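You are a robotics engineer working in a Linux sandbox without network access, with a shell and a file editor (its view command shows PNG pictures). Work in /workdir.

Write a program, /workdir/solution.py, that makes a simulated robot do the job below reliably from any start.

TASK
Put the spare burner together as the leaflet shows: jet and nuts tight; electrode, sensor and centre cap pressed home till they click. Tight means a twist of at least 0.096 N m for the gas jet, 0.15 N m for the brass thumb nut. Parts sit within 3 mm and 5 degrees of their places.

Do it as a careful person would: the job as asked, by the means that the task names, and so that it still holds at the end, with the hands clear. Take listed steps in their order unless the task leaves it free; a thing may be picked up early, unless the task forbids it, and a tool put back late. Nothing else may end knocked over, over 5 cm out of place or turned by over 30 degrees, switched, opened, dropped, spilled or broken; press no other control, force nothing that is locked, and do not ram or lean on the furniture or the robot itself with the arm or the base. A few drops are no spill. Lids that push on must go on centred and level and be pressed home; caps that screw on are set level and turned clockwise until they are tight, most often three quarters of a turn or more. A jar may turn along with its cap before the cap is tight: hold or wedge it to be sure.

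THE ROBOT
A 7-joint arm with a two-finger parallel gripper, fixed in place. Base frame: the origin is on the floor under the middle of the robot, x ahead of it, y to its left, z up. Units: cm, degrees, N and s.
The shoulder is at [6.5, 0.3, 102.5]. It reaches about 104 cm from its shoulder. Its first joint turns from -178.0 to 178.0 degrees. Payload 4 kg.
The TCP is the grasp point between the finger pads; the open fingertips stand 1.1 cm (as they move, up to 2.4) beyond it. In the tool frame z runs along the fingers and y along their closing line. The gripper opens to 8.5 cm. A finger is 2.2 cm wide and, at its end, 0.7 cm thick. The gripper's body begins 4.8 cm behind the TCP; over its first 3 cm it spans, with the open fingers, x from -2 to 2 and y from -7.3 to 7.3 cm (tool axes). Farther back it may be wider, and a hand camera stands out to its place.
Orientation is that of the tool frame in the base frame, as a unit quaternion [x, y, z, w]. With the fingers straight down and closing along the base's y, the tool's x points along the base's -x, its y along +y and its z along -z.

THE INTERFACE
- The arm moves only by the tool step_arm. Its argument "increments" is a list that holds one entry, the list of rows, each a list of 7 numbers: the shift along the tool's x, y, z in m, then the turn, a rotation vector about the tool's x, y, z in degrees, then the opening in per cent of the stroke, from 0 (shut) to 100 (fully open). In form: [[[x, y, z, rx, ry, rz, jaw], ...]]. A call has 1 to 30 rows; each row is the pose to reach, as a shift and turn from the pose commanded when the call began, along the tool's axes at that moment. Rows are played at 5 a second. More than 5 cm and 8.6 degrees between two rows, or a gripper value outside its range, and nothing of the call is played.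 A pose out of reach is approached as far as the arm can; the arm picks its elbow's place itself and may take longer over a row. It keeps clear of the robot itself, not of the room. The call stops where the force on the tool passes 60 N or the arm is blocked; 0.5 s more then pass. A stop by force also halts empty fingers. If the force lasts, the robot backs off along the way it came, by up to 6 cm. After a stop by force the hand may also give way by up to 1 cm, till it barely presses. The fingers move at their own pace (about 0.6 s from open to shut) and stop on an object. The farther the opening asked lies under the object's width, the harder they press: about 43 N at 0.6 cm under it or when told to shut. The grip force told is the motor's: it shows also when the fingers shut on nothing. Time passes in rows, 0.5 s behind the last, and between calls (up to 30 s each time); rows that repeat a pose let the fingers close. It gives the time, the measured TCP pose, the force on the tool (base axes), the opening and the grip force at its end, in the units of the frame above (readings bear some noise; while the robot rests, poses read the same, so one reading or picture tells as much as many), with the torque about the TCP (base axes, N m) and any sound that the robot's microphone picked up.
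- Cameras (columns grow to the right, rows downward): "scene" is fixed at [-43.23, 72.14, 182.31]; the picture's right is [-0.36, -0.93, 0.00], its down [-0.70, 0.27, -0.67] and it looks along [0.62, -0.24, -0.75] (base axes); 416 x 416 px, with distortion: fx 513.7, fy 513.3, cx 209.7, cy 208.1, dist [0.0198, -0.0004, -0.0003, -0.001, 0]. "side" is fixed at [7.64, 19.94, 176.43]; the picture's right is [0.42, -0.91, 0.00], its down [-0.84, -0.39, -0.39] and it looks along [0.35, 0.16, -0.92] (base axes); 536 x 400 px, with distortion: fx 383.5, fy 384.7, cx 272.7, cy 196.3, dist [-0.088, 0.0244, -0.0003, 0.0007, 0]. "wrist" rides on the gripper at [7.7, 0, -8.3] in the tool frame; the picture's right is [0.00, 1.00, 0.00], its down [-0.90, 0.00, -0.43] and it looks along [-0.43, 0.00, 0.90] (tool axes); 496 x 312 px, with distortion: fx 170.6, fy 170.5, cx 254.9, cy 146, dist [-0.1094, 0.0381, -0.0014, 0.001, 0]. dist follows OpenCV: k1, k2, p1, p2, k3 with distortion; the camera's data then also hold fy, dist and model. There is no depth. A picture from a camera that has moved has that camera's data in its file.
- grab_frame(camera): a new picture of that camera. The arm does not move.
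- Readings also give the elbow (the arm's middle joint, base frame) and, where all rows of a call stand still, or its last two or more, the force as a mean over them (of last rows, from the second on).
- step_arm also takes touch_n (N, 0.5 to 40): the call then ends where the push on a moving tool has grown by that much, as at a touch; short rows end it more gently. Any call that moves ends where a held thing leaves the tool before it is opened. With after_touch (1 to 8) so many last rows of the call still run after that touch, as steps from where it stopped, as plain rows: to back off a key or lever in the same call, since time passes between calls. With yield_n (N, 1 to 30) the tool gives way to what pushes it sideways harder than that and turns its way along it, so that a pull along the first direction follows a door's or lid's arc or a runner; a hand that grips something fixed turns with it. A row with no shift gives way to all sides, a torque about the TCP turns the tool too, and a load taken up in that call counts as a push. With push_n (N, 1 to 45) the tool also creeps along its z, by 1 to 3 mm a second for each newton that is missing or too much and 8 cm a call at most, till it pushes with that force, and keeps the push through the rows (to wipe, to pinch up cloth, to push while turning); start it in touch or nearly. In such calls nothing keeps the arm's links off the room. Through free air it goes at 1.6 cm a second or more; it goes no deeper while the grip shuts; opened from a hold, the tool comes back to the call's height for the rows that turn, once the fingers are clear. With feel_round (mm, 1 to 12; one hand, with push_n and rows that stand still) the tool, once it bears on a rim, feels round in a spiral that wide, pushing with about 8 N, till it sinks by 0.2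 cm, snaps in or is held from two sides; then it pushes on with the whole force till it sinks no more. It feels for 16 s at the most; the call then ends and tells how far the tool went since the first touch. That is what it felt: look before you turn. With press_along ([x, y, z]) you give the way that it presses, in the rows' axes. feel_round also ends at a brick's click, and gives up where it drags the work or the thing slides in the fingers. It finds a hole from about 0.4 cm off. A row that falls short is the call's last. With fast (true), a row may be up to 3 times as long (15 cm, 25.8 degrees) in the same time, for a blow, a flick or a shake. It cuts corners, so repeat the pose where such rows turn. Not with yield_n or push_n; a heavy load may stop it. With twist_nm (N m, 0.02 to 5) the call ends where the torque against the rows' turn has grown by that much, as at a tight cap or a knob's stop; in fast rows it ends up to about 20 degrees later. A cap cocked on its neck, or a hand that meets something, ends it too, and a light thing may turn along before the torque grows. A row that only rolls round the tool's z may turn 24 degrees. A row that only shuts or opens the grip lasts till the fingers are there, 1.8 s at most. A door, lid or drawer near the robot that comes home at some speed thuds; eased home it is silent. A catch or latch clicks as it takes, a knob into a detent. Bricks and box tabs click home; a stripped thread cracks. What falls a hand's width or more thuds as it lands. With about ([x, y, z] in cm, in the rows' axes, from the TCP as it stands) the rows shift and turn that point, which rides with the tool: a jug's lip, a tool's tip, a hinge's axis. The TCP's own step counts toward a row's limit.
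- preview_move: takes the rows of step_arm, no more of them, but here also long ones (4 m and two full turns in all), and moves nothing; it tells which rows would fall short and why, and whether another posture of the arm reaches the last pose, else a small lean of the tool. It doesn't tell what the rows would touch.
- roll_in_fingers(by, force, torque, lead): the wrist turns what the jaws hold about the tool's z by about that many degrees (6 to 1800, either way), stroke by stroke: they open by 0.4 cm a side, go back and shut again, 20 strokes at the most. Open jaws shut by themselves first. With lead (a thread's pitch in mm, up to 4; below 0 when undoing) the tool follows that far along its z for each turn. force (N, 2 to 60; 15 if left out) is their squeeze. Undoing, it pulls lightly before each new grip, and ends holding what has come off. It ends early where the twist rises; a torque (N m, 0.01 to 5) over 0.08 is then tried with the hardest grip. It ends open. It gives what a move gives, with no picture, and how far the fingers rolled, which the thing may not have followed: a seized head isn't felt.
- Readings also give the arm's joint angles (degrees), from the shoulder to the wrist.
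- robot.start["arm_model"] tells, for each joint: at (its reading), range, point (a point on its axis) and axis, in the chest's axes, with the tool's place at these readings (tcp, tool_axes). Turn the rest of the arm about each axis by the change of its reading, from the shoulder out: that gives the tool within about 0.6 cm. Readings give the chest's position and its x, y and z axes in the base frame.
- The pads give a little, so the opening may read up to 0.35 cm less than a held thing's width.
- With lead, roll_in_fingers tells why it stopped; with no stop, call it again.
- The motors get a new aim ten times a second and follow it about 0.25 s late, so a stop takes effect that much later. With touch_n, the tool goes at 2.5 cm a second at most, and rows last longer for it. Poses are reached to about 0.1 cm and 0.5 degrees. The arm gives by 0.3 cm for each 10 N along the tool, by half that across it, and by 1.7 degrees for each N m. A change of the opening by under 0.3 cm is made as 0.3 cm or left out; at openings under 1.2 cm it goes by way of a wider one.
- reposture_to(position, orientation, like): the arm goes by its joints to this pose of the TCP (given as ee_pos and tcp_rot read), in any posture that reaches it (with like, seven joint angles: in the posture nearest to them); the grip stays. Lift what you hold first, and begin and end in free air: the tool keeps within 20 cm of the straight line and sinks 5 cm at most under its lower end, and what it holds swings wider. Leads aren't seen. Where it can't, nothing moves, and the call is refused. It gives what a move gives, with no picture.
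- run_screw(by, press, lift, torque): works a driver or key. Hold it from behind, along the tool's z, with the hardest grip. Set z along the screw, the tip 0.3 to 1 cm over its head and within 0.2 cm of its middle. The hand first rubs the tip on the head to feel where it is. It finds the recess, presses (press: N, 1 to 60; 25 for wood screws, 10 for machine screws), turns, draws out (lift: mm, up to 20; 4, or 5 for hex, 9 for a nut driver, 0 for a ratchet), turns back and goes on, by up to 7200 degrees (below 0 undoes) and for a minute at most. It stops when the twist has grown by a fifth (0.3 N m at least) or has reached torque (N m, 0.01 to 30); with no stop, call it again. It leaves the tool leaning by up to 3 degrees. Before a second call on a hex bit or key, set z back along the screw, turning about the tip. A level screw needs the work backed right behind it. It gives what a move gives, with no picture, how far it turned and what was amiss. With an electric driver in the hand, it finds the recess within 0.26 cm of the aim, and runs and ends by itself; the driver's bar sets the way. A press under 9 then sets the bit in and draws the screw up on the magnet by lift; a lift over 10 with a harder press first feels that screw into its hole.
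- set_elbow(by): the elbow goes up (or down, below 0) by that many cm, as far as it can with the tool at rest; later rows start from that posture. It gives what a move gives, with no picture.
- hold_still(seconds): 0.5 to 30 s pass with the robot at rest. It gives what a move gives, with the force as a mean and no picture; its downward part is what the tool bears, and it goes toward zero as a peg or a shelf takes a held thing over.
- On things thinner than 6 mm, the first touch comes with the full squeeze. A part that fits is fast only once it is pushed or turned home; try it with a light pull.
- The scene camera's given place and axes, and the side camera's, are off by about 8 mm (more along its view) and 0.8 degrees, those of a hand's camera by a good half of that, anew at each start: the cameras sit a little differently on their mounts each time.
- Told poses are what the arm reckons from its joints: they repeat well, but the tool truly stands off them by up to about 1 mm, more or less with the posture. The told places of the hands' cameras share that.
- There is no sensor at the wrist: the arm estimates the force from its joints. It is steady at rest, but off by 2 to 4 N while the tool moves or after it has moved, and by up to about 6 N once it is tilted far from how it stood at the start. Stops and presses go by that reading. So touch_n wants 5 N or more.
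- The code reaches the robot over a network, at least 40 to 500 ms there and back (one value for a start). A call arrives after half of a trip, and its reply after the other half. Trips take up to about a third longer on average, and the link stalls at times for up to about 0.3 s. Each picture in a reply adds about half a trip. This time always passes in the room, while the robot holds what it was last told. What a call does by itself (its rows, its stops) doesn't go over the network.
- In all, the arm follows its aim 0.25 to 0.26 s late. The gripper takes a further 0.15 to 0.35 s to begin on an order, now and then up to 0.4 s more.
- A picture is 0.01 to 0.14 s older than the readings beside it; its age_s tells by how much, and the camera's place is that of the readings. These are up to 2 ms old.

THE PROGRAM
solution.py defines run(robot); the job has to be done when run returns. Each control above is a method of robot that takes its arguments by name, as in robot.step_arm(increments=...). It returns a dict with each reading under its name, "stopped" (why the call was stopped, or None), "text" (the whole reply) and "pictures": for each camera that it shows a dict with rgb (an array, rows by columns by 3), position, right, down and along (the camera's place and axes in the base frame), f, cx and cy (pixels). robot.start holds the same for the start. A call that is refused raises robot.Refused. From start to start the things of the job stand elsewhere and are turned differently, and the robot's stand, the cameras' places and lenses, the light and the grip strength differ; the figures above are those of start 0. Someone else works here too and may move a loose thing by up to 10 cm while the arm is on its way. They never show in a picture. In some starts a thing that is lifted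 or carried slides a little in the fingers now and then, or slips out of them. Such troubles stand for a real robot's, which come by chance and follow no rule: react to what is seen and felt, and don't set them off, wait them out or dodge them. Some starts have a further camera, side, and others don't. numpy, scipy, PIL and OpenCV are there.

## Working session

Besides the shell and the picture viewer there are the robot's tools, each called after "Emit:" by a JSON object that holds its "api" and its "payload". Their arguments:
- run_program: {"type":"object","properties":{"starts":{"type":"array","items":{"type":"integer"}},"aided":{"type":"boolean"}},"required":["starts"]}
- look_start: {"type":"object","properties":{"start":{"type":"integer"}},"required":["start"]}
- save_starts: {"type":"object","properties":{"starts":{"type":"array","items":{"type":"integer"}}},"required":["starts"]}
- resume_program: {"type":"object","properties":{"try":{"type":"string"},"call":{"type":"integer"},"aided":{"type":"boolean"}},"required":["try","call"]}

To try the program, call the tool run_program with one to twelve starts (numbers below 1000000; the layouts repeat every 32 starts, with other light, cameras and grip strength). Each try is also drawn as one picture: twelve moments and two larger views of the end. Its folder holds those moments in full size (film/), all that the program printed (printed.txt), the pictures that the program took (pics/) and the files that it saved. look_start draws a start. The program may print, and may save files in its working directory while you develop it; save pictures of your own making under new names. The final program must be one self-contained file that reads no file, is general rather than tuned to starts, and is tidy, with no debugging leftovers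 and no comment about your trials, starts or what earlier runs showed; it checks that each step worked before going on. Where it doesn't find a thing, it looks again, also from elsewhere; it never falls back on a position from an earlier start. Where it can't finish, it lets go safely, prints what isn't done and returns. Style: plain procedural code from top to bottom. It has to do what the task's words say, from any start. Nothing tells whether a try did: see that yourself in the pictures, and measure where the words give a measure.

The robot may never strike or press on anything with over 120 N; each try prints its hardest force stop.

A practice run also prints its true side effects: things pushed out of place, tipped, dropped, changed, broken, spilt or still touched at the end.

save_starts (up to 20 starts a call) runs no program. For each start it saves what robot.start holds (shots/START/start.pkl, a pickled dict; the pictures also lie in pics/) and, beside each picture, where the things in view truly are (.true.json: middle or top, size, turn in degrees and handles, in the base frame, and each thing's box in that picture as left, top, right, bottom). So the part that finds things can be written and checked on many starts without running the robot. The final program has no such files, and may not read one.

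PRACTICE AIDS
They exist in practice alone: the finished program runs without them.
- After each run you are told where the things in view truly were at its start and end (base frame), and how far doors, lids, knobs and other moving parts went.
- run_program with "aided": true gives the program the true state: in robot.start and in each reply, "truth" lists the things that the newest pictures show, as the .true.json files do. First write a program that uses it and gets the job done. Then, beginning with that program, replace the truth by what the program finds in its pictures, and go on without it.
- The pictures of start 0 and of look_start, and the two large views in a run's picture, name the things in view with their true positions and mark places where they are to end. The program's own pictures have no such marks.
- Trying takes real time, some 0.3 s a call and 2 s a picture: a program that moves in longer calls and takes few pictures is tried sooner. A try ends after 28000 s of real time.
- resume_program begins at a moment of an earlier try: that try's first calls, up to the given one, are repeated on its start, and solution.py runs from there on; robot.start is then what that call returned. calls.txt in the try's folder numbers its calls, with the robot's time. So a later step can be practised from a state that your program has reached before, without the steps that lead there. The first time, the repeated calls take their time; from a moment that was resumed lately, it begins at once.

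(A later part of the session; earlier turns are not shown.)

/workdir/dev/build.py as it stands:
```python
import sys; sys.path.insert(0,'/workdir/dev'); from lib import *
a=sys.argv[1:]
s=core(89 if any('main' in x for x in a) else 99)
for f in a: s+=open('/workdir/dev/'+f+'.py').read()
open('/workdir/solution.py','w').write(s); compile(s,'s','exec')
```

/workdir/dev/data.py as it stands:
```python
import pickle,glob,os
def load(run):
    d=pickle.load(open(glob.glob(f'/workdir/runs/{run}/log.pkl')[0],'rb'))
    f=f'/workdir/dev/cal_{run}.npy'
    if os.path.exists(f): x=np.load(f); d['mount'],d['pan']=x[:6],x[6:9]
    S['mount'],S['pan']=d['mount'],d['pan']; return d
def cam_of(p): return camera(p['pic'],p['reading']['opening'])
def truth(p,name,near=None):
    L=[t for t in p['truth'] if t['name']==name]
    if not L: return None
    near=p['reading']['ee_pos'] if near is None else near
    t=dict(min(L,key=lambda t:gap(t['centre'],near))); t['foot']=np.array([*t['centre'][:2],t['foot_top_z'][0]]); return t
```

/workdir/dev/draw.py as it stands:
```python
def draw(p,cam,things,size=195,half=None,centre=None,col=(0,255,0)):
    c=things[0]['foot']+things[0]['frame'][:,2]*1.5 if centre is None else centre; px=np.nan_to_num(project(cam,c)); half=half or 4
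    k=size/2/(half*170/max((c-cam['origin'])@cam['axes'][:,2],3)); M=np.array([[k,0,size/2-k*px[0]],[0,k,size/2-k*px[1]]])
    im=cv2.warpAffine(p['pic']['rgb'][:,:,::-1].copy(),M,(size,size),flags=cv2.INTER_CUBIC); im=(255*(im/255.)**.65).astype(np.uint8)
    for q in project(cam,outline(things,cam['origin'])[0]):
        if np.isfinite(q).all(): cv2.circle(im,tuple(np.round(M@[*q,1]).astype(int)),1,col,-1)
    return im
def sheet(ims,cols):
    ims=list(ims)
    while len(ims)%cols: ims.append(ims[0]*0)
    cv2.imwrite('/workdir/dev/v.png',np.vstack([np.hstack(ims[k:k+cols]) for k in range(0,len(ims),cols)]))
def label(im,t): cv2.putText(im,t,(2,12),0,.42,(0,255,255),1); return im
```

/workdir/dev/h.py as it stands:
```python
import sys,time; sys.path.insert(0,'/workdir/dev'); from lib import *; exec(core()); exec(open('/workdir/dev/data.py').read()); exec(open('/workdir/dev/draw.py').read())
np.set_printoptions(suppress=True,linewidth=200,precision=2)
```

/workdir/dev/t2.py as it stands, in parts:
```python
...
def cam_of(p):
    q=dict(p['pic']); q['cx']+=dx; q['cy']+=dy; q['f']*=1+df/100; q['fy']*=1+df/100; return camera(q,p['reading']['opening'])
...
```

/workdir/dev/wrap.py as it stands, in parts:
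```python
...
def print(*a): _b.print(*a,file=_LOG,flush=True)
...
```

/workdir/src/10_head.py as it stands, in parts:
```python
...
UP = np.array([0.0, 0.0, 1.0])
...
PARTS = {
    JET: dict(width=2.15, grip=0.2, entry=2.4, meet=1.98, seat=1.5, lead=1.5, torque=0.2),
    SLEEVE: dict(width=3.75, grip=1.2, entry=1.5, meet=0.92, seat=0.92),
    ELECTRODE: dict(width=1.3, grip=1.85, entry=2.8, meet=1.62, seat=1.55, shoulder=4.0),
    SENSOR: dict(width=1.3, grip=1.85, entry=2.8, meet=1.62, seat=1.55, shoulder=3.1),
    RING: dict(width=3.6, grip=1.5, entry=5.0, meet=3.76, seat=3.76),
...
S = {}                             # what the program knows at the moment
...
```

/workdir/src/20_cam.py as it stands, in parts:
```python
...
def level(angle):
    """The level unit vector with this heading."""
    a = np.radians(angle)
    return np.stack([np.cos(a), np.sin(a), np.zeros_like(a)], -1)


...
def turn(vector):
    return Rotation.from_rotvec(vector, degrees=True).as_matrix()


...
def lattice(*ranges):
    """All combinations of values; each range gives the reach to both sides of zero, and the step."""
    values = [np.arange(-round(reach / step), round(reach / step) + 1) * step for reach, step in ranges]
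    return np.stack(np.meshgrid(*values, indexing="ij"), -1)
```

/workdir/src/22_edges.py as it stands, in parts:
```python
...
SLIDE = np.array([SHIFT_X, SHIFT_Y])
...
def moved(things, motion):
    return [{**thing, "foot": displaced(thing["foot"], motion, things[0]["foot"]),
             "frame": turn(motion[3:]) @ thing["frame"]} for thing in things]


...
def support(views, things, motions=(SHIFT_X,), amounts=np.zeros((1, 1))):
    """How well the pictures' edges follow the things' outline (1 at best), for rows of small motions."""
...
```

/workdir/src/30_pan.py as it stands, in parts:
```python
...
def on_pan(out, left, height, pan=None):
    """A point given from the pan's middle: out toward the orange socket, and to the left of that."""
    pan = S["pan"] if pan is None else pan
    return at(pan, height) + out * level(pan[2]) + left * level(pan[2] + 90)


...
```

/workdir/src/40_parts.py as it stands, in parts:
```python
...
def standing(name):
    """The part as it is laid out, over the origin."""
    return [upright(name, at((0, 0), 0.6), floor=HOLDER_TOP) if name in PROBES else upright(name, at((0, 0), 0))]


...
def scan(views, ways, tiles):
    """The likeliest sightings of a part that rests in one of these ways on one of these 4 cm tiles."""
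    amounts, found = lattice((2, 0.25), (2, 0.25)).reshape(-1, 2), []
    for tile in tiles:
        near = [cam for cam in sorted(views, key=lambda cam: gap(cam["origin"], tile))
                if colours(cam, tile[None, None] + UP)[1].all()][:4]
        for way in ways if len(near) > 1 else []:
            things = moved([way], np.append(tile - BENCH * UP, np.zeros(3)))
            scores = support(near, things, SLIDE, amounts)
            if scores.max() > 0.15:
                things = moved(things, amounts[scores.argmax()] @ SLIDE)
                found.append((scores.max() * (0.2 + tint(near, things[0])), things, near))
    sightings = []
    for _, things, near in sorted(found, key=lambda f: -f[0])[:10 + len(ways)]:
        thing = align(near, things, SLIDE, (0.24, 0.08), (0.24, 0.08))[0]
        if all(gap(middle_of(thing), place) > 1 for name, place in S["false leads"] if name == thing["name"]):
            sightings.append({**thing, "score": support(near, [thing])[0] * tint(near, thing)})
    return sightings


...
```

View /workdir/dev/v.png

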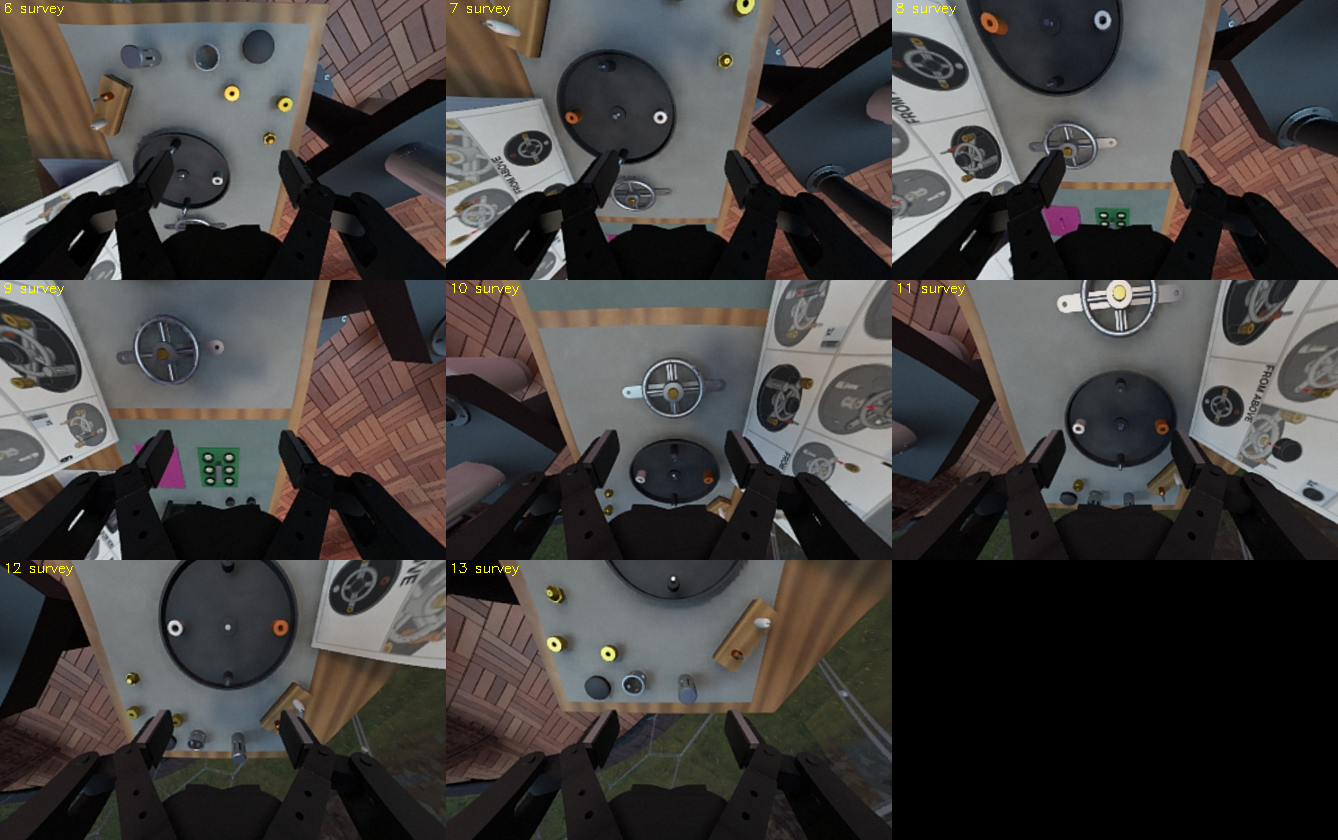

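```bash
cd /workdir && python3 - <<'EOF'
p='src/40_parts.py'; s=open(p).read()
s=s.replace('''    amounts, found = lattice((2, 0.25), (2, 0.25)).reshape(-1, 2), []
''','''    amounts, found = lattice((2, 0.25), (2, 0.25)).reshape(-1, 2), []
    slide = SLIDE @ np.kron(np.eye(2), turn(-S["pan"][2] * UP))
''')
s=s.replace("scores = support(near, things, SLIDE, amounts)","scores = support(near, things, slide, amounts)").replace("things = moved(things, amounts[scores.argmax()] @ SLIDE)","things = moved(things, amounts[scores.argmax()] @ slide)")
s=s.replace('''slide = SLIDE @ np.kron(np.eye(2), turn(-S["pan"][2] * UP))''','''slide = np.hstack([level(S["pan"][2] + np.array([0, 90])), np.zeros((2, 3))])''')
open(p,'w').write(s)
EOF
cat > dev/t.py <<'EOF'
exec(open('/workdir/dev/h.py').read())
for run in ['017_start2']:
    d=load(run); P=d['pics']; S['grey']=d['grey']; S['false leads']=[]
    idx=[i for i,p in enumerate(P) if p['tag'].startswith('survey')][:8]; views=[cam_of(P[i]) for i in idx]
    places = lattice((36, 4), (40, 4)).reshape(-1, 2); t=time.time()
    bench = [on_pan(out, left, 0) for out, left in places if np.hypot(out, left) > 9 and -33 < out < (29 if left < -2 else 17)]
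    for n in PARTS: print(n,[(s['foot'][:2].round(1).tolist(),round(float(s['score']),2)) for s in sorted(scan(views,standing(n),bench),key=lambda s:-s['score'])[:4]])
    print(time.time()-t)
EOF
python3 dev/t.py; python3 dev/build.py wrap
```

```text
gas jet [([33.0, 19.3], 0.49), ([33.0, 19.3], 0.49), ([44.7, 18.0], 0.42), ([44.8, 18.0], 0.41)]
air sleeve [([51.1, 17.1], 0.59), ([47.1, 11.2], 0.39), ([47.1, 11.2], 0.38), ([21.5, 52.1], 0.33)]
spark electrode [([57.8, 38.3], 0.65), ([34.8, 66.3], 0.34), ([23.5, 76.1], 0.31), ([55.6, 50.1], 0.25)]
flame sensor [([59.2, 32.8], 0.4), ([59.2, 32.8], 0.4), ([59.2, 32.8], 0.38), ([59.2, 32.8], 0.38)]
burner ring [([24.7, 53.1], 0.63), ([24.3, 53.7], 0.28), ([45.2, 18.5], 0.17), ([37.6, 13.6], 0.16)]
brass thumb nut [([37.2, 13.1], 0.71), ([44.7, 18.2], 0.68), ([44.7, 18.2], 0.67), ([33.3, 19.5], 0.4)]
centre cap [([46.7, 10.6], 0.8), ([46.9, 11.0], 0.56), ([21.5, 52.8], 0.39), ([51.6, 17.0], 0.32)]
spark guard [([57.8, 23.4], 0.59), ([57.8, 23.3], 0.59), ([21.3, 52.8], 0.34), ([51.0, 17.0], 0.31)]
6.474265813827515
```

```bash
cd /workdir && sed -i 's/places = lattice((36, 4), (40, 4))/places = lattice((32, 4), (36, 4))/; s/and -33 < out < (29 if left < -2 else 17)\]/and out < (29 if left < -2 else 13)]/' src/40_parts.py && python3 dev/build.py wrap && cat > dev/s.py <<'EOF'
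import sys,glob,re,os
# summary of a batch: python3 dev/s.py 018
for d in sorted(glob.glob(f'/workdir/runs/{sys.argv[1]}*'),key=lambda d:int(d.split('start')[1])):
    L=open(d+'/log.txt').read().split('\n'); out=[]; step=''
    for l in L:
        if l.startswith('=='): step=l.split("'")[1].split()[-1]; out.append('|'+step); sinks=0
        elif l.startswith('>> survey'): out.append('S')
        elif l.startswith('>> sink'): sinks+=1
        elif l.startswith('>> feel_into'): out.append(f'f{sinks}'+('!' if 'False' in l else '')); sinks=0
        elif l.startswith('>> press_home'): out.append(f'p{sinks}'+('!' if 'False' in l else '')); sinks=0
        elif l.startswith('>> choose_placing'):
            m=re.findall(r'-?\d+\.\d*',l)
            if 'None' in l: out.append('noplace')
            elif abs(float(m[4]))>1 or float(m[-1])>1: out.append(f'lean{m[4]}/c{m[-1]}')
        elif l.startswith('>> pan_has_moved') and 'True' in l: out.append('PANMOVED')
        elif l.startswith('>> ') and '-> False' in l and 'pan_has' not in l: out.append(l.split()[1]+'!')
        elif l.startswith('>> set_down') or l.startswith('>> regrip'): out.append(l.split()[1])
        elif 'REFUSED' in l: out.append('REFUSED')
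        elif 'thud' in l or 'crack' in l or 'leaves' in l or ' left ' in l: out.append('THUD')
        elif l.startswith(('Stopped','Not done','The burner')): out.append('\n      '+l if not l.startswith('The') else 'OK')
    t=re.findall(r't=([\d.]+)','\n'.join(L))
    print(os.path.basename(d),' '.join(out),t[-1] if t else '')
    p=open(d+'/printed.txt').read().strip()
    if p: print('      ',p[-600:])
EOF
python3 dev/s.py 017
```

```text
017_start2 |jet S f1 |sleeve f6 |electrode pick_up! S f2 p1 |sensor S S S S S S S S 
      Stopped: the flame sensor couldn't be fetched and fitted. 
      Not done: flame sensor, burner ring, brass thumb nut, brass thumb nut, centre cap, spark guard 917.5
017_start3 |jet S f2 |sleeve f2 |electrode pick_up! S f2 p1 |sensor f2 p2 |ring pick_up! S S S f2 |nut f1 |nut f1 |cap f2 p1 |guard f2 OK 1104.2
```

Emit:
{"api": "run_program", "payload": {"starts": [1,9,10,13,14,15,16,17,18,19,28,31], "aided": true}}

```text
start 1: the program ran to its end; ended at 1024 s after 485 calls; force stops 0; side effects: none; picture: runs/018_start1/film.png
truly, at the start (base frame, cm): air sleeve middle [29.7, 34.6, 75.4], turned -179.0 degrees; burner ring middle [25.3, 67.7, 75.5], turned 50.0 degrees; spark guard middle [44.4, 23.4, 77.1], turned 71.0 degrees; gas jet middle [61.4, 38.0, 74.9], turned 83.0 degrees; centre cap middle [39.1, 33.5, 74.7], turned 21.0 degrees; spark electrode middle [60.7, 55.6, 77.0], turned -14.0 degrees; flame sensor middle [66.1, 54.2, 77.1], turned -14.0 degrees; brass thumb nut middle [19.5, 43.6, 75.1], turned -121.0 degrees; brass thumb nut middle [17.7, 52.8, 75.1], turned -88.0 degrees
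truly, at the end (base frame, cm): air sleeve middle [39.7, 53.4, 76.3], turned -148.0 degrees; burner ring middle [39.6, 53.3, 79.3], turned -45.0 degrees; spark guard middle [34.2, 47.9, 78.0], turned 72.0 degrees; gas jet middle [39.7, 53.4, 76.4], turned 91.0 degrees; centre cap middle [39.6, 53.3, 80.9], turned 19.0 degrees; spark electrode middle [34.2, 47.9, 78.0], turned -14.0 degrees; flame sensor middle [45.2, 58.9, 78.1], turned 0.0 degrees; brass thumb nut middle [45.5, 47.6, 79.2], turned -137.0 degrees; brass thumb nut middle [33.9, 59.2, 79.2], turned -117.0 degrees; burner pan middle [39.7, 53.4, 76.5], turned -45.0 degrees; probe holder middle [63.3, 54.9, 75.0], turned -15.0 degrees; burner leaflet middle [43.9, 83.0, 87.3], turned -45.0 degrees

start 9: the program ran to its end; ended at 820 s after 630 calls; force stops 0; side effects: none; picture: runs/018_start9/film.png
truly, at the start (base frame, cm): air sleeve middle [55.1, 24.1, 75.4], turned 179.0 degrees; burner ring middle [33.0, 58.8, 75.5], turned 44.0 degrees; spark guard middle [47.0, 19.9, 77.1], turned 129.0 degrees; gas jet middle [37.4, 26.7, 74.9], turned -56.0 degrees; centre cap middle [56.8, 13.3, 74.7], turned -120.0 degrees; spark electrode middle [73.3, 39.6, 77.0], turned -72.0 degrees; flame sensor middle [75.0, 34.3, 77.1], turned -72.0 degrees; brass thumb nut middle [29.7, 43.0, 75.1], turned -165.0 degrees; brass thumb nut middle [21.5, 40.0, 75.1], turned -100.0 degrees; burner pan middle [49.7, 43.4, 76.5], turned -45.0 degrees; probe holder middle [74.2, 36.9, 75.0], turned -72.0 degrees
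truly, at the end (base frame, cm): air sleeve middle [55.1, 24.1, 75.4], turned 179.0 degrees; burner ring middle [33.0, 58.8, 75.5], turned 44.0 degrees; spark guard middle [47.0, 19.9, 77.1], turned 129.0 degrees; gas jet middle [49.4, 43.0, 76.9], turned -44.0 degrees; centre cap middle [56.8, 13.3, 74.7], turned -120.0 degrees; spark electrode middle [73.3, 39.6, 77.0], turned -72.0 degrees; flame sensor middle [75.0, 34.3, 77.1], turned -72.0 degrees; brass thumb nut middle [29.7, 43.0, 75.1], turned -165.0 degrees; brass thumb nut middle [21.5, 40.0, 75.1], turned -100.0 degrees; probe holder middle [74.2, 36.9, 75.0], turned -72.0 degrees; burner pan middle [49.4, 43.0, 76.5], turned -45.0 degrees

start 10: the program ran to its end; ended at 883 s after 346 calls; force stops 0; side effects: none; picture: runs/018_start10/film.png
truly, at the start (base frame, cm): air sleeve middle [49.0, 26.8, 75.4], turned 175.0 degrees; burner ring middle [25.8, 69.7, 75.5], turned 44.0 degrees; spark guard middle [61.8, 55.8, 77.1], turned 139.0 degrees; gas jet middle [21.1, 40.5, 74.9], turned -140.0 degrees; centre cap middle [40.3, 28.3, 74.7], turned 17.0 degrees; spark electrode middle [57.9, 46.7, 77.0], turned -41.0 degrees; flame sensor middle [62.1, 43.0, 77.1], turned -41.0 degrees; brass thumb nut middle [12.0, 51.6, 75.1], turned 63.0 degrees; brass thumb nut middle [21.7, 49.7, 75.1], turned -72.0 degrees
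truly, at the end (base frame, cm): air sleeve middle [39.8, 53.4, 76.3], turned 175.0 degrees; burner ring middle [39.9, 53.4, 79.3], turned -45.0 degrees; spark guard middle [34.3, 47.8, 78.0], turned 139.0 degrees; gas jet middle [39.8, 53.4, 76.4], turned -134.0 degrees; centre cap middle [39.9, 53.4, 80.9], turned 92.0 degrees; spark electrode middle [34.3, 47.8, 78.0], turned 2.0 degrees; flame sensor middle [45.3, 58.9, 78.1], turned -38.0 degrees; brass thumb nut middle [34.0, 59.2, 79.2], turned 35.0 degrees; brass thumb nut middle [45.6, 47.6, 79.2], turned -98.0 degrees; burner pan middle [39.8, 53.4, 76.5], turned -45.0 degrees; probe holder middle [60.0, 44.9, 75.0], turned -41.0 degrees; burner leaflet middle [43.9, 83.0, 87.3], turned -45.0 degrees

start 13: the program ran to its end; ended at 829 s after 347 calls; force stops 0; side effects: none; picture: runs/018_start13/film.png
truly, at the start (base frame, cm): air sleeve middle [36.8, 23.0, 75.4], turned -131.0 degrees; burner ring middle [29.4, 60.2, 75.5], turned 51.0 degrees; spark guard middle [59.3, 24.9, 77.1], turned 62.0 degrees; gas jet middle [47.0, 24.3, 74.9], turned -89.0 degrees; centre cap middle [53.8, 18.0, 74.7], turned -179.0 degrees; spark electrode middle [69.2, 44.5, 77.0], turned -82.0 degrees; flame sensor middle [70.0, 39.0, 77.1], turned -82.0 degrees; brass thumb nut middle [21.4, 43.7, 75.1], turned -97.0 degrees; brass thumb nut middle [16.0, 45.9, 75.1], turned -170.0 degrees
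truly, at the end (base frame, cm): air sleeve middle [44.8, 43.4, 76.3], turned -101.0 degrees; burner ring middle [44.8, 43.4, 79.3], turned -45.0 degrees; spark guard middle [39.2, 37.8, 78.0], turned 76.0 degrees; gas jet middle [44.7, 43.4, 76.4], turned -75.0 degrees; centre cap middle [44.8, 43.4, 80.9], turned -163.0 degrees; spark electrode middle [39.2, 37.9, 78.0], turned -68.0 degrees; flame sensor middle [50.2, 48.9, 78.1], turned -83.0 degrees; brass thumb nut middle [38.9, 49.2, 79.2], turned -129.0 degrees; brass thumb nut middle [50.5, 37.6, 79.2], turned 158.0 degrees; burner pan middle [44.7, 43.4, 76.5], turned -45.0 degrees; probe holder middle [69.6, 41.7, 75.0], turned -82.0 degrees; burner leaflet middle [48.9, 73.0, 87.3], turned -45.0 degrees

start 14: the program ran to its end; ended at 1040 s after 530 calls; force stops 0; side effects: none; picture: runs/018_start14/film.png
truly, at the start (base frame, cm): air sleeve middle [52.9, 13.7, 75.4], turned 27.0 degrees; burner ring middle [27.2, 52.0, 75.5], turned 57.0 degrees; spark guard middle [39.9, 15.2, 77.1], turned -91.0 degrees; gas jet middle [47.3, 10.0, 74.9], turned -32.0 degrees; centre cap middle [66.5, 24.6, 74.7], turned -178.0 degrees; spark electrode middle [65.6, 33.7, 77.0], turned -15.0 degrees; flame sensor middle [71.0, 32.3, 77.1], turned -15.0 degrees; brass thumb nut middle [46.5, 17.3, 75.1], turned 132.0 degrees; brass thumb nut middle [26.1, 30.6, 75.1], turned 54.0 degrees; burner pan middle [44.7, 38.4, 76.5], turned -45.0 degrees; probe holder middle [68.3, 33.0, 75.0], turned -15.0 degrees; burner leaflet middle [48.9, 68.0, 87.3], turned -45.0 degrees
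truly, at the end (base frame, cm): air sleeve middle [44.7, 38.3, 76.3], turned 96.0 degrees; burner ring middle [44.8, 38.3, 79.3], turned -45.0 degrees; spark guard middle [39.2, 32.9, 78.0], turned -91.0 degrees; gas jet middle [44.8, 38.4, 76.4], turned -31.0 degrees; centre cap middle [44.8, 38.3, 80.9], turned -164.0 degrees; spark electrode middle [39.2, 32.9, 78.0], turned 2.0 degrees; flame sensor middle [50.3, 43.9, 78.1], turned -4.0 degrees; brass thumb nut middle [50.5, 32.5, 79.2], turned 117.0 degrees; brass thumb nut middle [39.0, 44.2, 79.2], turned 23.0 degrees; burner pan middle [44.8, 38.4, 76.5], turned -45.0 degrees; probe holder middle [68.3, 32.9, 75.0], turned -15.0 degrees; burner leaflet middle [48.9, 68.0, 87.3], turned -45.0 degrees

start 15: the program ran to its end; ended at 858 s after 354 calls; force stops 0; side effects: none; picture: runs/018_start15/film.png
truly, at the start (base frame, cm): air sleeve middle [63.8, 56.6, 75.4], turned -115.0 degrees; burner ring middle [21.9, 66.6, 75.5], turned 54.0 degrees; spark guard middle [55.8, 34.2, 77.1], turned -52.0 degrees; gas jet middle [14.7, 48.9, 74.9], turned -103.0 degrees; centre cap middle [46.4, 28.7, 74.7], turned 45.0 degrees; spark electrode middle [57.5, 47.6, 77.0], turned -45.0 degrees; flame sensor middle [61.5, 43.6, 77.1], turned -45.0 degrees; brass thumb nut middle [19.6, 49.6, 75.1], turned -162.0 degrees; brass thumb nut middle [36.7, 32.7, 75.1], turned 34.0 degrees; burner pan middle [39.7, 53.4, 76.5], turned -45.0 degrees; probe holder middle [59.5, 45.6, 75.0], turned -45.0 degrees
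truly, at the end (base frame, cm): air sleeve middle [39.6, 53.4, 76.3], turned -100.0 degrees; burner ring middle [39.6, 53.4, 79.3], turned -45.0 degrees; spark guard middle [34.1, 47.9, 78.0], turned 7.0 degrees; gas jet middle [39.7, 53.4, 76.4], turned -176.0 degrees; centre cap middle [39.6, 53.4, 80.9], turned 90.0 degrees; spark electrode middle [34.1, 47.9, 78.0], turned -31.0 degrees; flame sensor middle [45.2, 58.9, 78.1], turned -45.0 degrees; brass thumb nut middle [45.4, 47.6, 79.2], turned 170.0 degrees; brass thumb nut middle [33.9, 59.2, 79.2], turned 34.0 degrees; burner pan middle [39.7, 53.4, 76.5], turned -45.0 degrees; probe holder middle [59.5, 45.6, 75.0], turned -45.0 degrees; burner leaflet middle [43.9, 83.0, 87.3], turned -45.0 degrees

start 16: the program ran to its end; ended at 900 s after 421 calls; force stops 0; side effects: none; picture: runs/018_start16/film.png
truly, at the start (base frame, cm): air sleeve middle [39.6, 21.8, 75.4], turned 63.0 degrees; burner ring middle [19.0, 67.5, 75.5], turned 49.0 degrees; spark guard middle [40.7, 28.9, 77.1], turned -110.0 degrees; gas jet middle [29.7, 32.8, 74.9], turned 145.0 degrees; centre cap middle [55.9, 56.1, 74.7], turned -59.0 degrees; spark electrode middle [54.8, 47.4, 77.0], turned -52.0 degrees; flame sensor middle [58.3, 43.0, 77.1], turned -52.0 degrees; brass thumb nut middle [2.5, 57.2, 75.1], turned -58.0 degrees; brass thumb nut middle [14.7, 53.4, 75.1], turned 101.0 degrees
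truly, at the end (base frame, cm): air sleeve middle [34.6, 53.4, 76.3], turned 63.0 degrees; burner ring middle [34.6, 53.3, 79.3], turned -45.0 degrees; spark guard middle [29.1, 47.9, 78.0], turned -139.0 degrees; gas jet middle [34.7, 53.4, 76.4], turned 135.0 degrees; centre cap middle [34.6, 53.3, 80.9], turned -29.0 degrees; spark electrode middle [29.1, 47.8, 78.0], turned -52.0 degrees; flame sensor middle [40.2, 58.9, 78.1], turned -53.0 degrees; brass thumb nut middle [28.9, 59.2, 79.2], turned -95.0 degrees; brass thumb nut middle [40.5, 47.6, 79.2], turned 71.0 degrees; burner pan middle [34.7, 53.4, 76.5], turned -45.0 degrees; probe holder middle [56.5, 45.2, 75.0], turned -53.0 degrees; burner leaflet middle [38.9, 83.0, 87.3], turned -45.0 degrees

start 17: the program ran to its end; ended at 859 s after 401 calls; force stops 0; side effects: none; picture: runs/018_start17/film.png
truly, at the start (base frame, cm): air sleeve middle [63.4, 28.4, 75.4], turned 11.0 degrees; burner ring middle [31.1, 59.6, 75.5], turned 50.0 degrees; spark guard middle [61.0, 22.4, 77.1], turned 87.0 degrees; gas jet middle [30.3, 39.4, 74.9], turned 172.0 degrees; centre cap middle [54.0, 20.5, 74.7], turned -119.0 degrees; spark electrode middle [67.2, 40.0, 77.0], turned -12.0 degrees; flame sensor middle [72.7, 38.8, 77.1], turned -12.0 degrees; brass thumb nut middle [24.8, 44.8, 75.1], turned -47.0 degrees; brass thumb nut middle [46.3, 29.0, 75.1], turned 44.0 degrees; burner pan middle [49.7, 48.4, 76.5], turned -45.0 degrees; probe holder middle [69.9, 39.4, 75.0], turned -12.0 degrees
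truly, at the end (base frame, cm): air sleeve middle [49.7, 48.3, 76.3], turned 11.0 degrees; burner ring middle [49.7, 48.3, 79.3], turned -45.0 degrees; spark guard middle [44.3, 42.9, 78.0], turned 87.0 degrees; gas jet middle [49.7, 48.4, 76.4], turned 165.0 degrees; centre cap middle [49.7, 48.3, 80.9], turned -59.0 degrees; spark electrode middle [44.2, 42.8, 78.0], turned 18.0 degrees; flame sensor middle [55.2, 53.9, 78.1], turned -6.0 degrees; brass thumb nut middle [43.9, 54.2, 79.2], turned -78.0 degrees; brass thumb nut middle [55.5, 42.6, 79.2], turned 32.0 degrees; burner pan middle [49.7, 48.4, 76.5], turned -45.0 degrees; probe holder middle [69.9, 39.4, 75.0], turned -12.0 degrees; burner leaflet middle [53.9, 78.0, 87.3], turned -45.0 degrees

start 18: the program ran to its end; ended at 827 s after 357 calls; force stops 0; side effects: none; picture: runs/018_start18/film.png
truly, at the start (base frame, cm): air sleeve middle [60.1, 44.2, 75.4], turned -151.0 degrees; burner ring middle [25.4, 69.2, 75.5], turned 42.0 degrees; spark guard middle [52.9, 38.4, 77.1], turned -48.0 degrees; gas jet middle [34.4, 34.5, 74.9], turned -39.0 degrees; centre cap middle [41.1, 26.0, 74.7], turned 47.0 degrees; spark electrode middle [60.8, 56.0, 77.0], turned -47.0 degrees; flame sensor middle [64.6, 51.9, 77.1], turned -47.0 degrees; brass thumb nut middle [21.2, 49.0, 75.1], turned 47.0 degrees; brass thumb nut middle [28.9, 33.2, 75.1], turned -31.0 degrees
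truly, at the end (base frame, cm): air sleeve middle [39.8, 53.5, 76.3], turned -105.0 degrees; burner ring middle [39.7, 53.5, 79.3], turned -45.0 degrees; spark guard middle [34.2, 48.0, 78.0], turned -63.0 degrees; gas jet middle [39.7, 53.4, 76.4], turned -45.0 degrees; centre cap middle [39.7, 53.5, 80.9], turned 61.0 degrees; spark electrode middle [34.2, 47.9, 78.0], turned -32.0 degrees; flame sensor middle [45.3, 58.9, 78.1], turned -48.0 degrees; brass thumb nut middle [45.5, 47.6, 79.2], turned 18.0 degrees; brass thumb nut middle [33.9, 59.2, 79.2], turned -9.0 degrees; burner pan middle [39.7, 53.4, 76.5], turned -45.0 degrees; probe holder middle [62.7, 54.0, 75.0], turned -47.0 degrees; burner leaflet middle [43.9, 83.0, 87.3], turned -45.0 degrees

start 19: the program ran to its end; ended at 879 s after 380 calls; force stops 0; side effects: none; picture: runs/018_start19/film.png
truly, at the start (base frame, cm): air sleeve middle [44.9, -18.6, 75.4], turned -133.0 degrees; burner ring middle [49.7, 26.1, 75.5], turned 0.0 degrees; spark guard middle [41.3, -10.2, 77.1], turned -68.0 degrees; gas jet middle [51.5, -16.3, 74.9], turned -135.0 degrees; centre cap middle [33.7, -15.7, 74.7], turned 162.0 degrees; spark electrode middle [62.9, -10.9, 77.0], turned -89.0 degrees; flame sensor middle [63.0, -16.5, 77.1], turned -89.0 degrees; brass thumb nut middle [29.8, -2.3, 75.1], turned 127.0 degrees; brass thumb nut middle [27.1, 19.6, 75.1], turned -116.0 degrees
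truly, at the end (base frame, cm): air sleeve middle [48.2, 6.2, 76.3], turned -73.0 degrees; burner ring middle [48.2, 6.2, 79.3], turned -90.0 degrees; spark guard middle [40.3, 6.1, 78.0], turned -69.0 degrees; gas jet middle [48.1, 6.1, 76.4], turned -135.0 degrees; centre cap middle [48.2, 6.2, 80.9], turned 162.0 degrees; spark electrode middle [40.3, 6.1, 78.0], turned -88.0 degrees; flame sensor middle [55.9, 6.1, 78.1], turned -88.0 degrees; brass thumb nut middle [48.2, 14.3, 79.2], turned 82.0 degrees; brass thumb nut middle [48.1, -2.1, 79.2], turned -144.0 degrees; burner pan middle [48.1, 6.1, 76.5], turned -90.0 degrees; probe holder middle [62.9, -13.7, 75.0], turned -89.0 degrees; burner leaflet middle [72.0, 24.1, 87.3], turned -90.0 degrees

start 28: the program ran to its end; ended at 1508 s after 837 calls; force stops 0; side effects: none; picture: runs/018_start28/film.png
truly, at the start (base frame, cm): air sleeve middle [66.2, 46.3, 75.4], turned 94.0 degrees; burner ring middle [21.4, 63.9, 75.5], turned 35.0 degrees; spark guard middle [40.7, 29.7, 77.1], turned 49.0 degrees; gas jet middle [59.3, 49.8, 74.9], turned -95.0 degrees; centre cap middle [31.4, 21.9, 74.7], turned 82.0 degrees; spark electrode middle [52.6, 43.7, 77.0], turned -39.0 degrees; flame sensor middle [57.0, 40.1, 77.1], turned -39.0 degrees; brass thumb nut middle [3.2, 54.7, 75.1], turned -125.0 degrees; brass thumb nut middle [8.9, 48.0, 75.1], turned 94.0 degrees; burner pan middle [34.7, 48.4, 76.5], turned -45.0 degrees; probe holder middle [54.8, 41.9, 75.0], turned -39.0 degrees
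truly, at the end (base frame, cm): air sleeve middle [34.6, 48.3, 76.3], turned 124.0 degrees; burner ring middle [34.7, 48.2, 79.3], turned -45.0 degrees; spark guard middle [29.1, 42.7, 78.0], turned 36.0 degrees; gas jet middle [34.6, 48.3, 76.4], turned -61.0 degrees; centre cap middle [34.7, 48.2, 80.9], turned -178.0 degrees; spark electrode middle [29.2, 42.7, 78.0], turned -34.0 degrees; flame sensor middle [40.1, 53.8, 78.1], turned -37.0 degrees; brass thumb nut middle [28.8, 54.0, 79.2], turned -168.0 degrees; brass thumb nut middle [40.5, 42.5, 79.2], turned 125.0 degrees; burner pan middle [34.6, 48.3, 76.5], turned -44.0 degrees; probe holder middle [54.8, 41.9, 75.0], turned -40.0 degrees; burner leaflet middle [38.9, 78.0, 87.3], turned -45.0 degrees

start 31: the program ran to its end; ended at 1293 s after 788 calls; force stops 0; side effects: none; picture: runs/018_start31/film.png
truly, at the start (base frame, cm): air sleeve middle [59.8, 34.9, 75.4], turned -43.0 degrees; burner ring middle [27.6, 68.4, 75.5], turned 73.0 degrees; spark guard middle [49.7, 24.0, 77.1], turned 110.0 degrees; gas jet middle [43.5, 24.8, 74.9], turned 126.0 degrees; centre cap middle [49.9, 33.0, 74.7], turned -37.0 degrees; spark electrode middle [67.1, 49.2, 77.0], turned -82.0 degrees; flame sensor middle [67.9, 43.7, 77.1], turned -82.0 degrees; brass thumb nut middle [24.8, 54.2, 75.1], turned -128.0 degrees; brass thumb nut middle [24.7, 49.1, 75.1], turned 171.0 degrees; burner pan middle [44.7, 53.4, 76.5], turned -45.0 degrees
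truly, at the end (base frame, cm): air sleeve middle [44.6, 53.4, 76.3], turned 18.0 degrees; burner ring middle [44.6, 53.4, 79.3], turned -45.0 degrees; spark guard middle [49.7, 24.0, 77.1], turned 110.0 degrees; gas jet middle [44.7, 53.4, 76.4], turned 75.0 degrees; centre cap middle [49.9, 33.0, 74.7], turned -37.0 degrees; spark electrode middle [39.2, 47.9, 78.0], turned -79.0 degrees; flame sensor middle [50.2, 58.9, 78.1], turned -86.0 degrees; brass thumb nut middle [38.9, 59.2, 79.2], turned -157.0 degrees; brass thumb nut middle [24.5, 46.5, 75.2], turned 52.0 degrees; burner pan middle [44.7, 53.4, 76.5], turned -45.0 degrees
```

```bash
cd /workdir && python3 dev/s.py 018
```

```text
018_start1 |jet S THUD carry_over! S f1 |sleeve f2 |electrode pick_up! S lean19.79/c0.14 f2 p1 |sensor lean20.17/c0.13 f2 p1 |ring f2 |nut f1 |nut f1 |cap f7 p1 |guard f2 OK 1023.9
018_start9 |jet S f16! set_down PANMOVED S THUD f12! S PANMOVED S S pick_up! S S pick_up! S pick_up! 
      Stopped: the gas jet couldn't be fetched and fitted. 
      Not done: gas jet, air sleeve, spark electrode, flame sensor, burner ring, brass thumb nut, brass thumb nut, centre cap, spark guard 820.1
018_start10 |jet S f1 |sleeve f2 |electrode f2 p1 |sensor f2 p1 |ring lean9.88/c0.22 f2 |nut f1 |nut f1 |cap f2 p1 |guard lean20.02/c0.03 f2 OK 882.9
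018_start13 |jet S f1 |sleeve f2 |electrode lean20.02/c0.15 f2 p1 |sensor lean10.31/c0.14 f2 p1 |ring f2 |nut f1 |nut f1 |cap f2 p1 |guard f2 OK 829.0
018_start14 |jet S f1 |sleeve f2 |electrode f2 p1 |sensor lean10.03/c0.18 f2 p1 |ring f25 |nut f1 |nut f1 |cap f2 p1 |guard f2 OK 1039.7
018_start15 |jet S f2 |sleeve lean20.22/c0.05 f2 |electrode f2 p1 |sensor f2 p1 |ring f2 |nut f1 |nut f1 |cap f1 p1 |guard f2 OK 858.2
018_start16 |jet S f2 |sleeve f2 |electrode f2 p1 |sensor f3 p1 |ring pick_up! S f2 |nut f1 |nut f1 |cap lean9.96/c0.05 f4 p1 |guard f2 OK 899.5
018_start17 |jet S f1 |sleeve f2 |electrode lean9.76/c0.19 f2 p1 |sensor lean20./c0.15 f2 p1 |ring f2 |nut f1 |nut f1 |cap f7 p1 |guard f2 OK 858.6
018_start18 |jet S f2 |sleeve f2 |electrode lean19.87/c0.21 f2 p1 |sensor lean19.92/c0.13 f2 p1 |ring lean10.34/c0.22 f2 |nut f1 |nut f1 |cap f2 p1 |guard f2 OK 826.6
018_start19 |jet S f1 |sleeve f2 |electrode f2 p1 |sensor f2 p1 |ring f2 |nut lean-9.98/c0.04 f1 regrip |nut f1 |cap f3 p1 |guard f2 OK 878.8
018_start28 |jet S lean10./c0.15 f1 regrip |sleeve lean9.87/c0.05 f2 |electrode f6 p1 |sensor f2 p1 |ring pick_up! S f15! set_down S f2 |nut f16! set_down PANMOVED f1 |nut PANMOVED S f1 |cap f12 p1 |guard f2 OK 1508.0
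018_start31 |jet S f1 |sleeve f2 |electrode pick_up! S lean20.01/c0.15 f2 p1 |sensor lean10.33/c0.13 f2 p2 |ring lean9.97/c0.29 f16 |nut f1 |nut THUD carry_over! S THUD carry_over! S THUD carry_over! S close_on! pick_up! S pick_up! S pick_up! S S close_on! pick_up! 
      Stopped: the brass thumb nut couldn't be fetched and fitted. 
      Not done: brass thumb nut, centre cap, spark guard 1292.5
```

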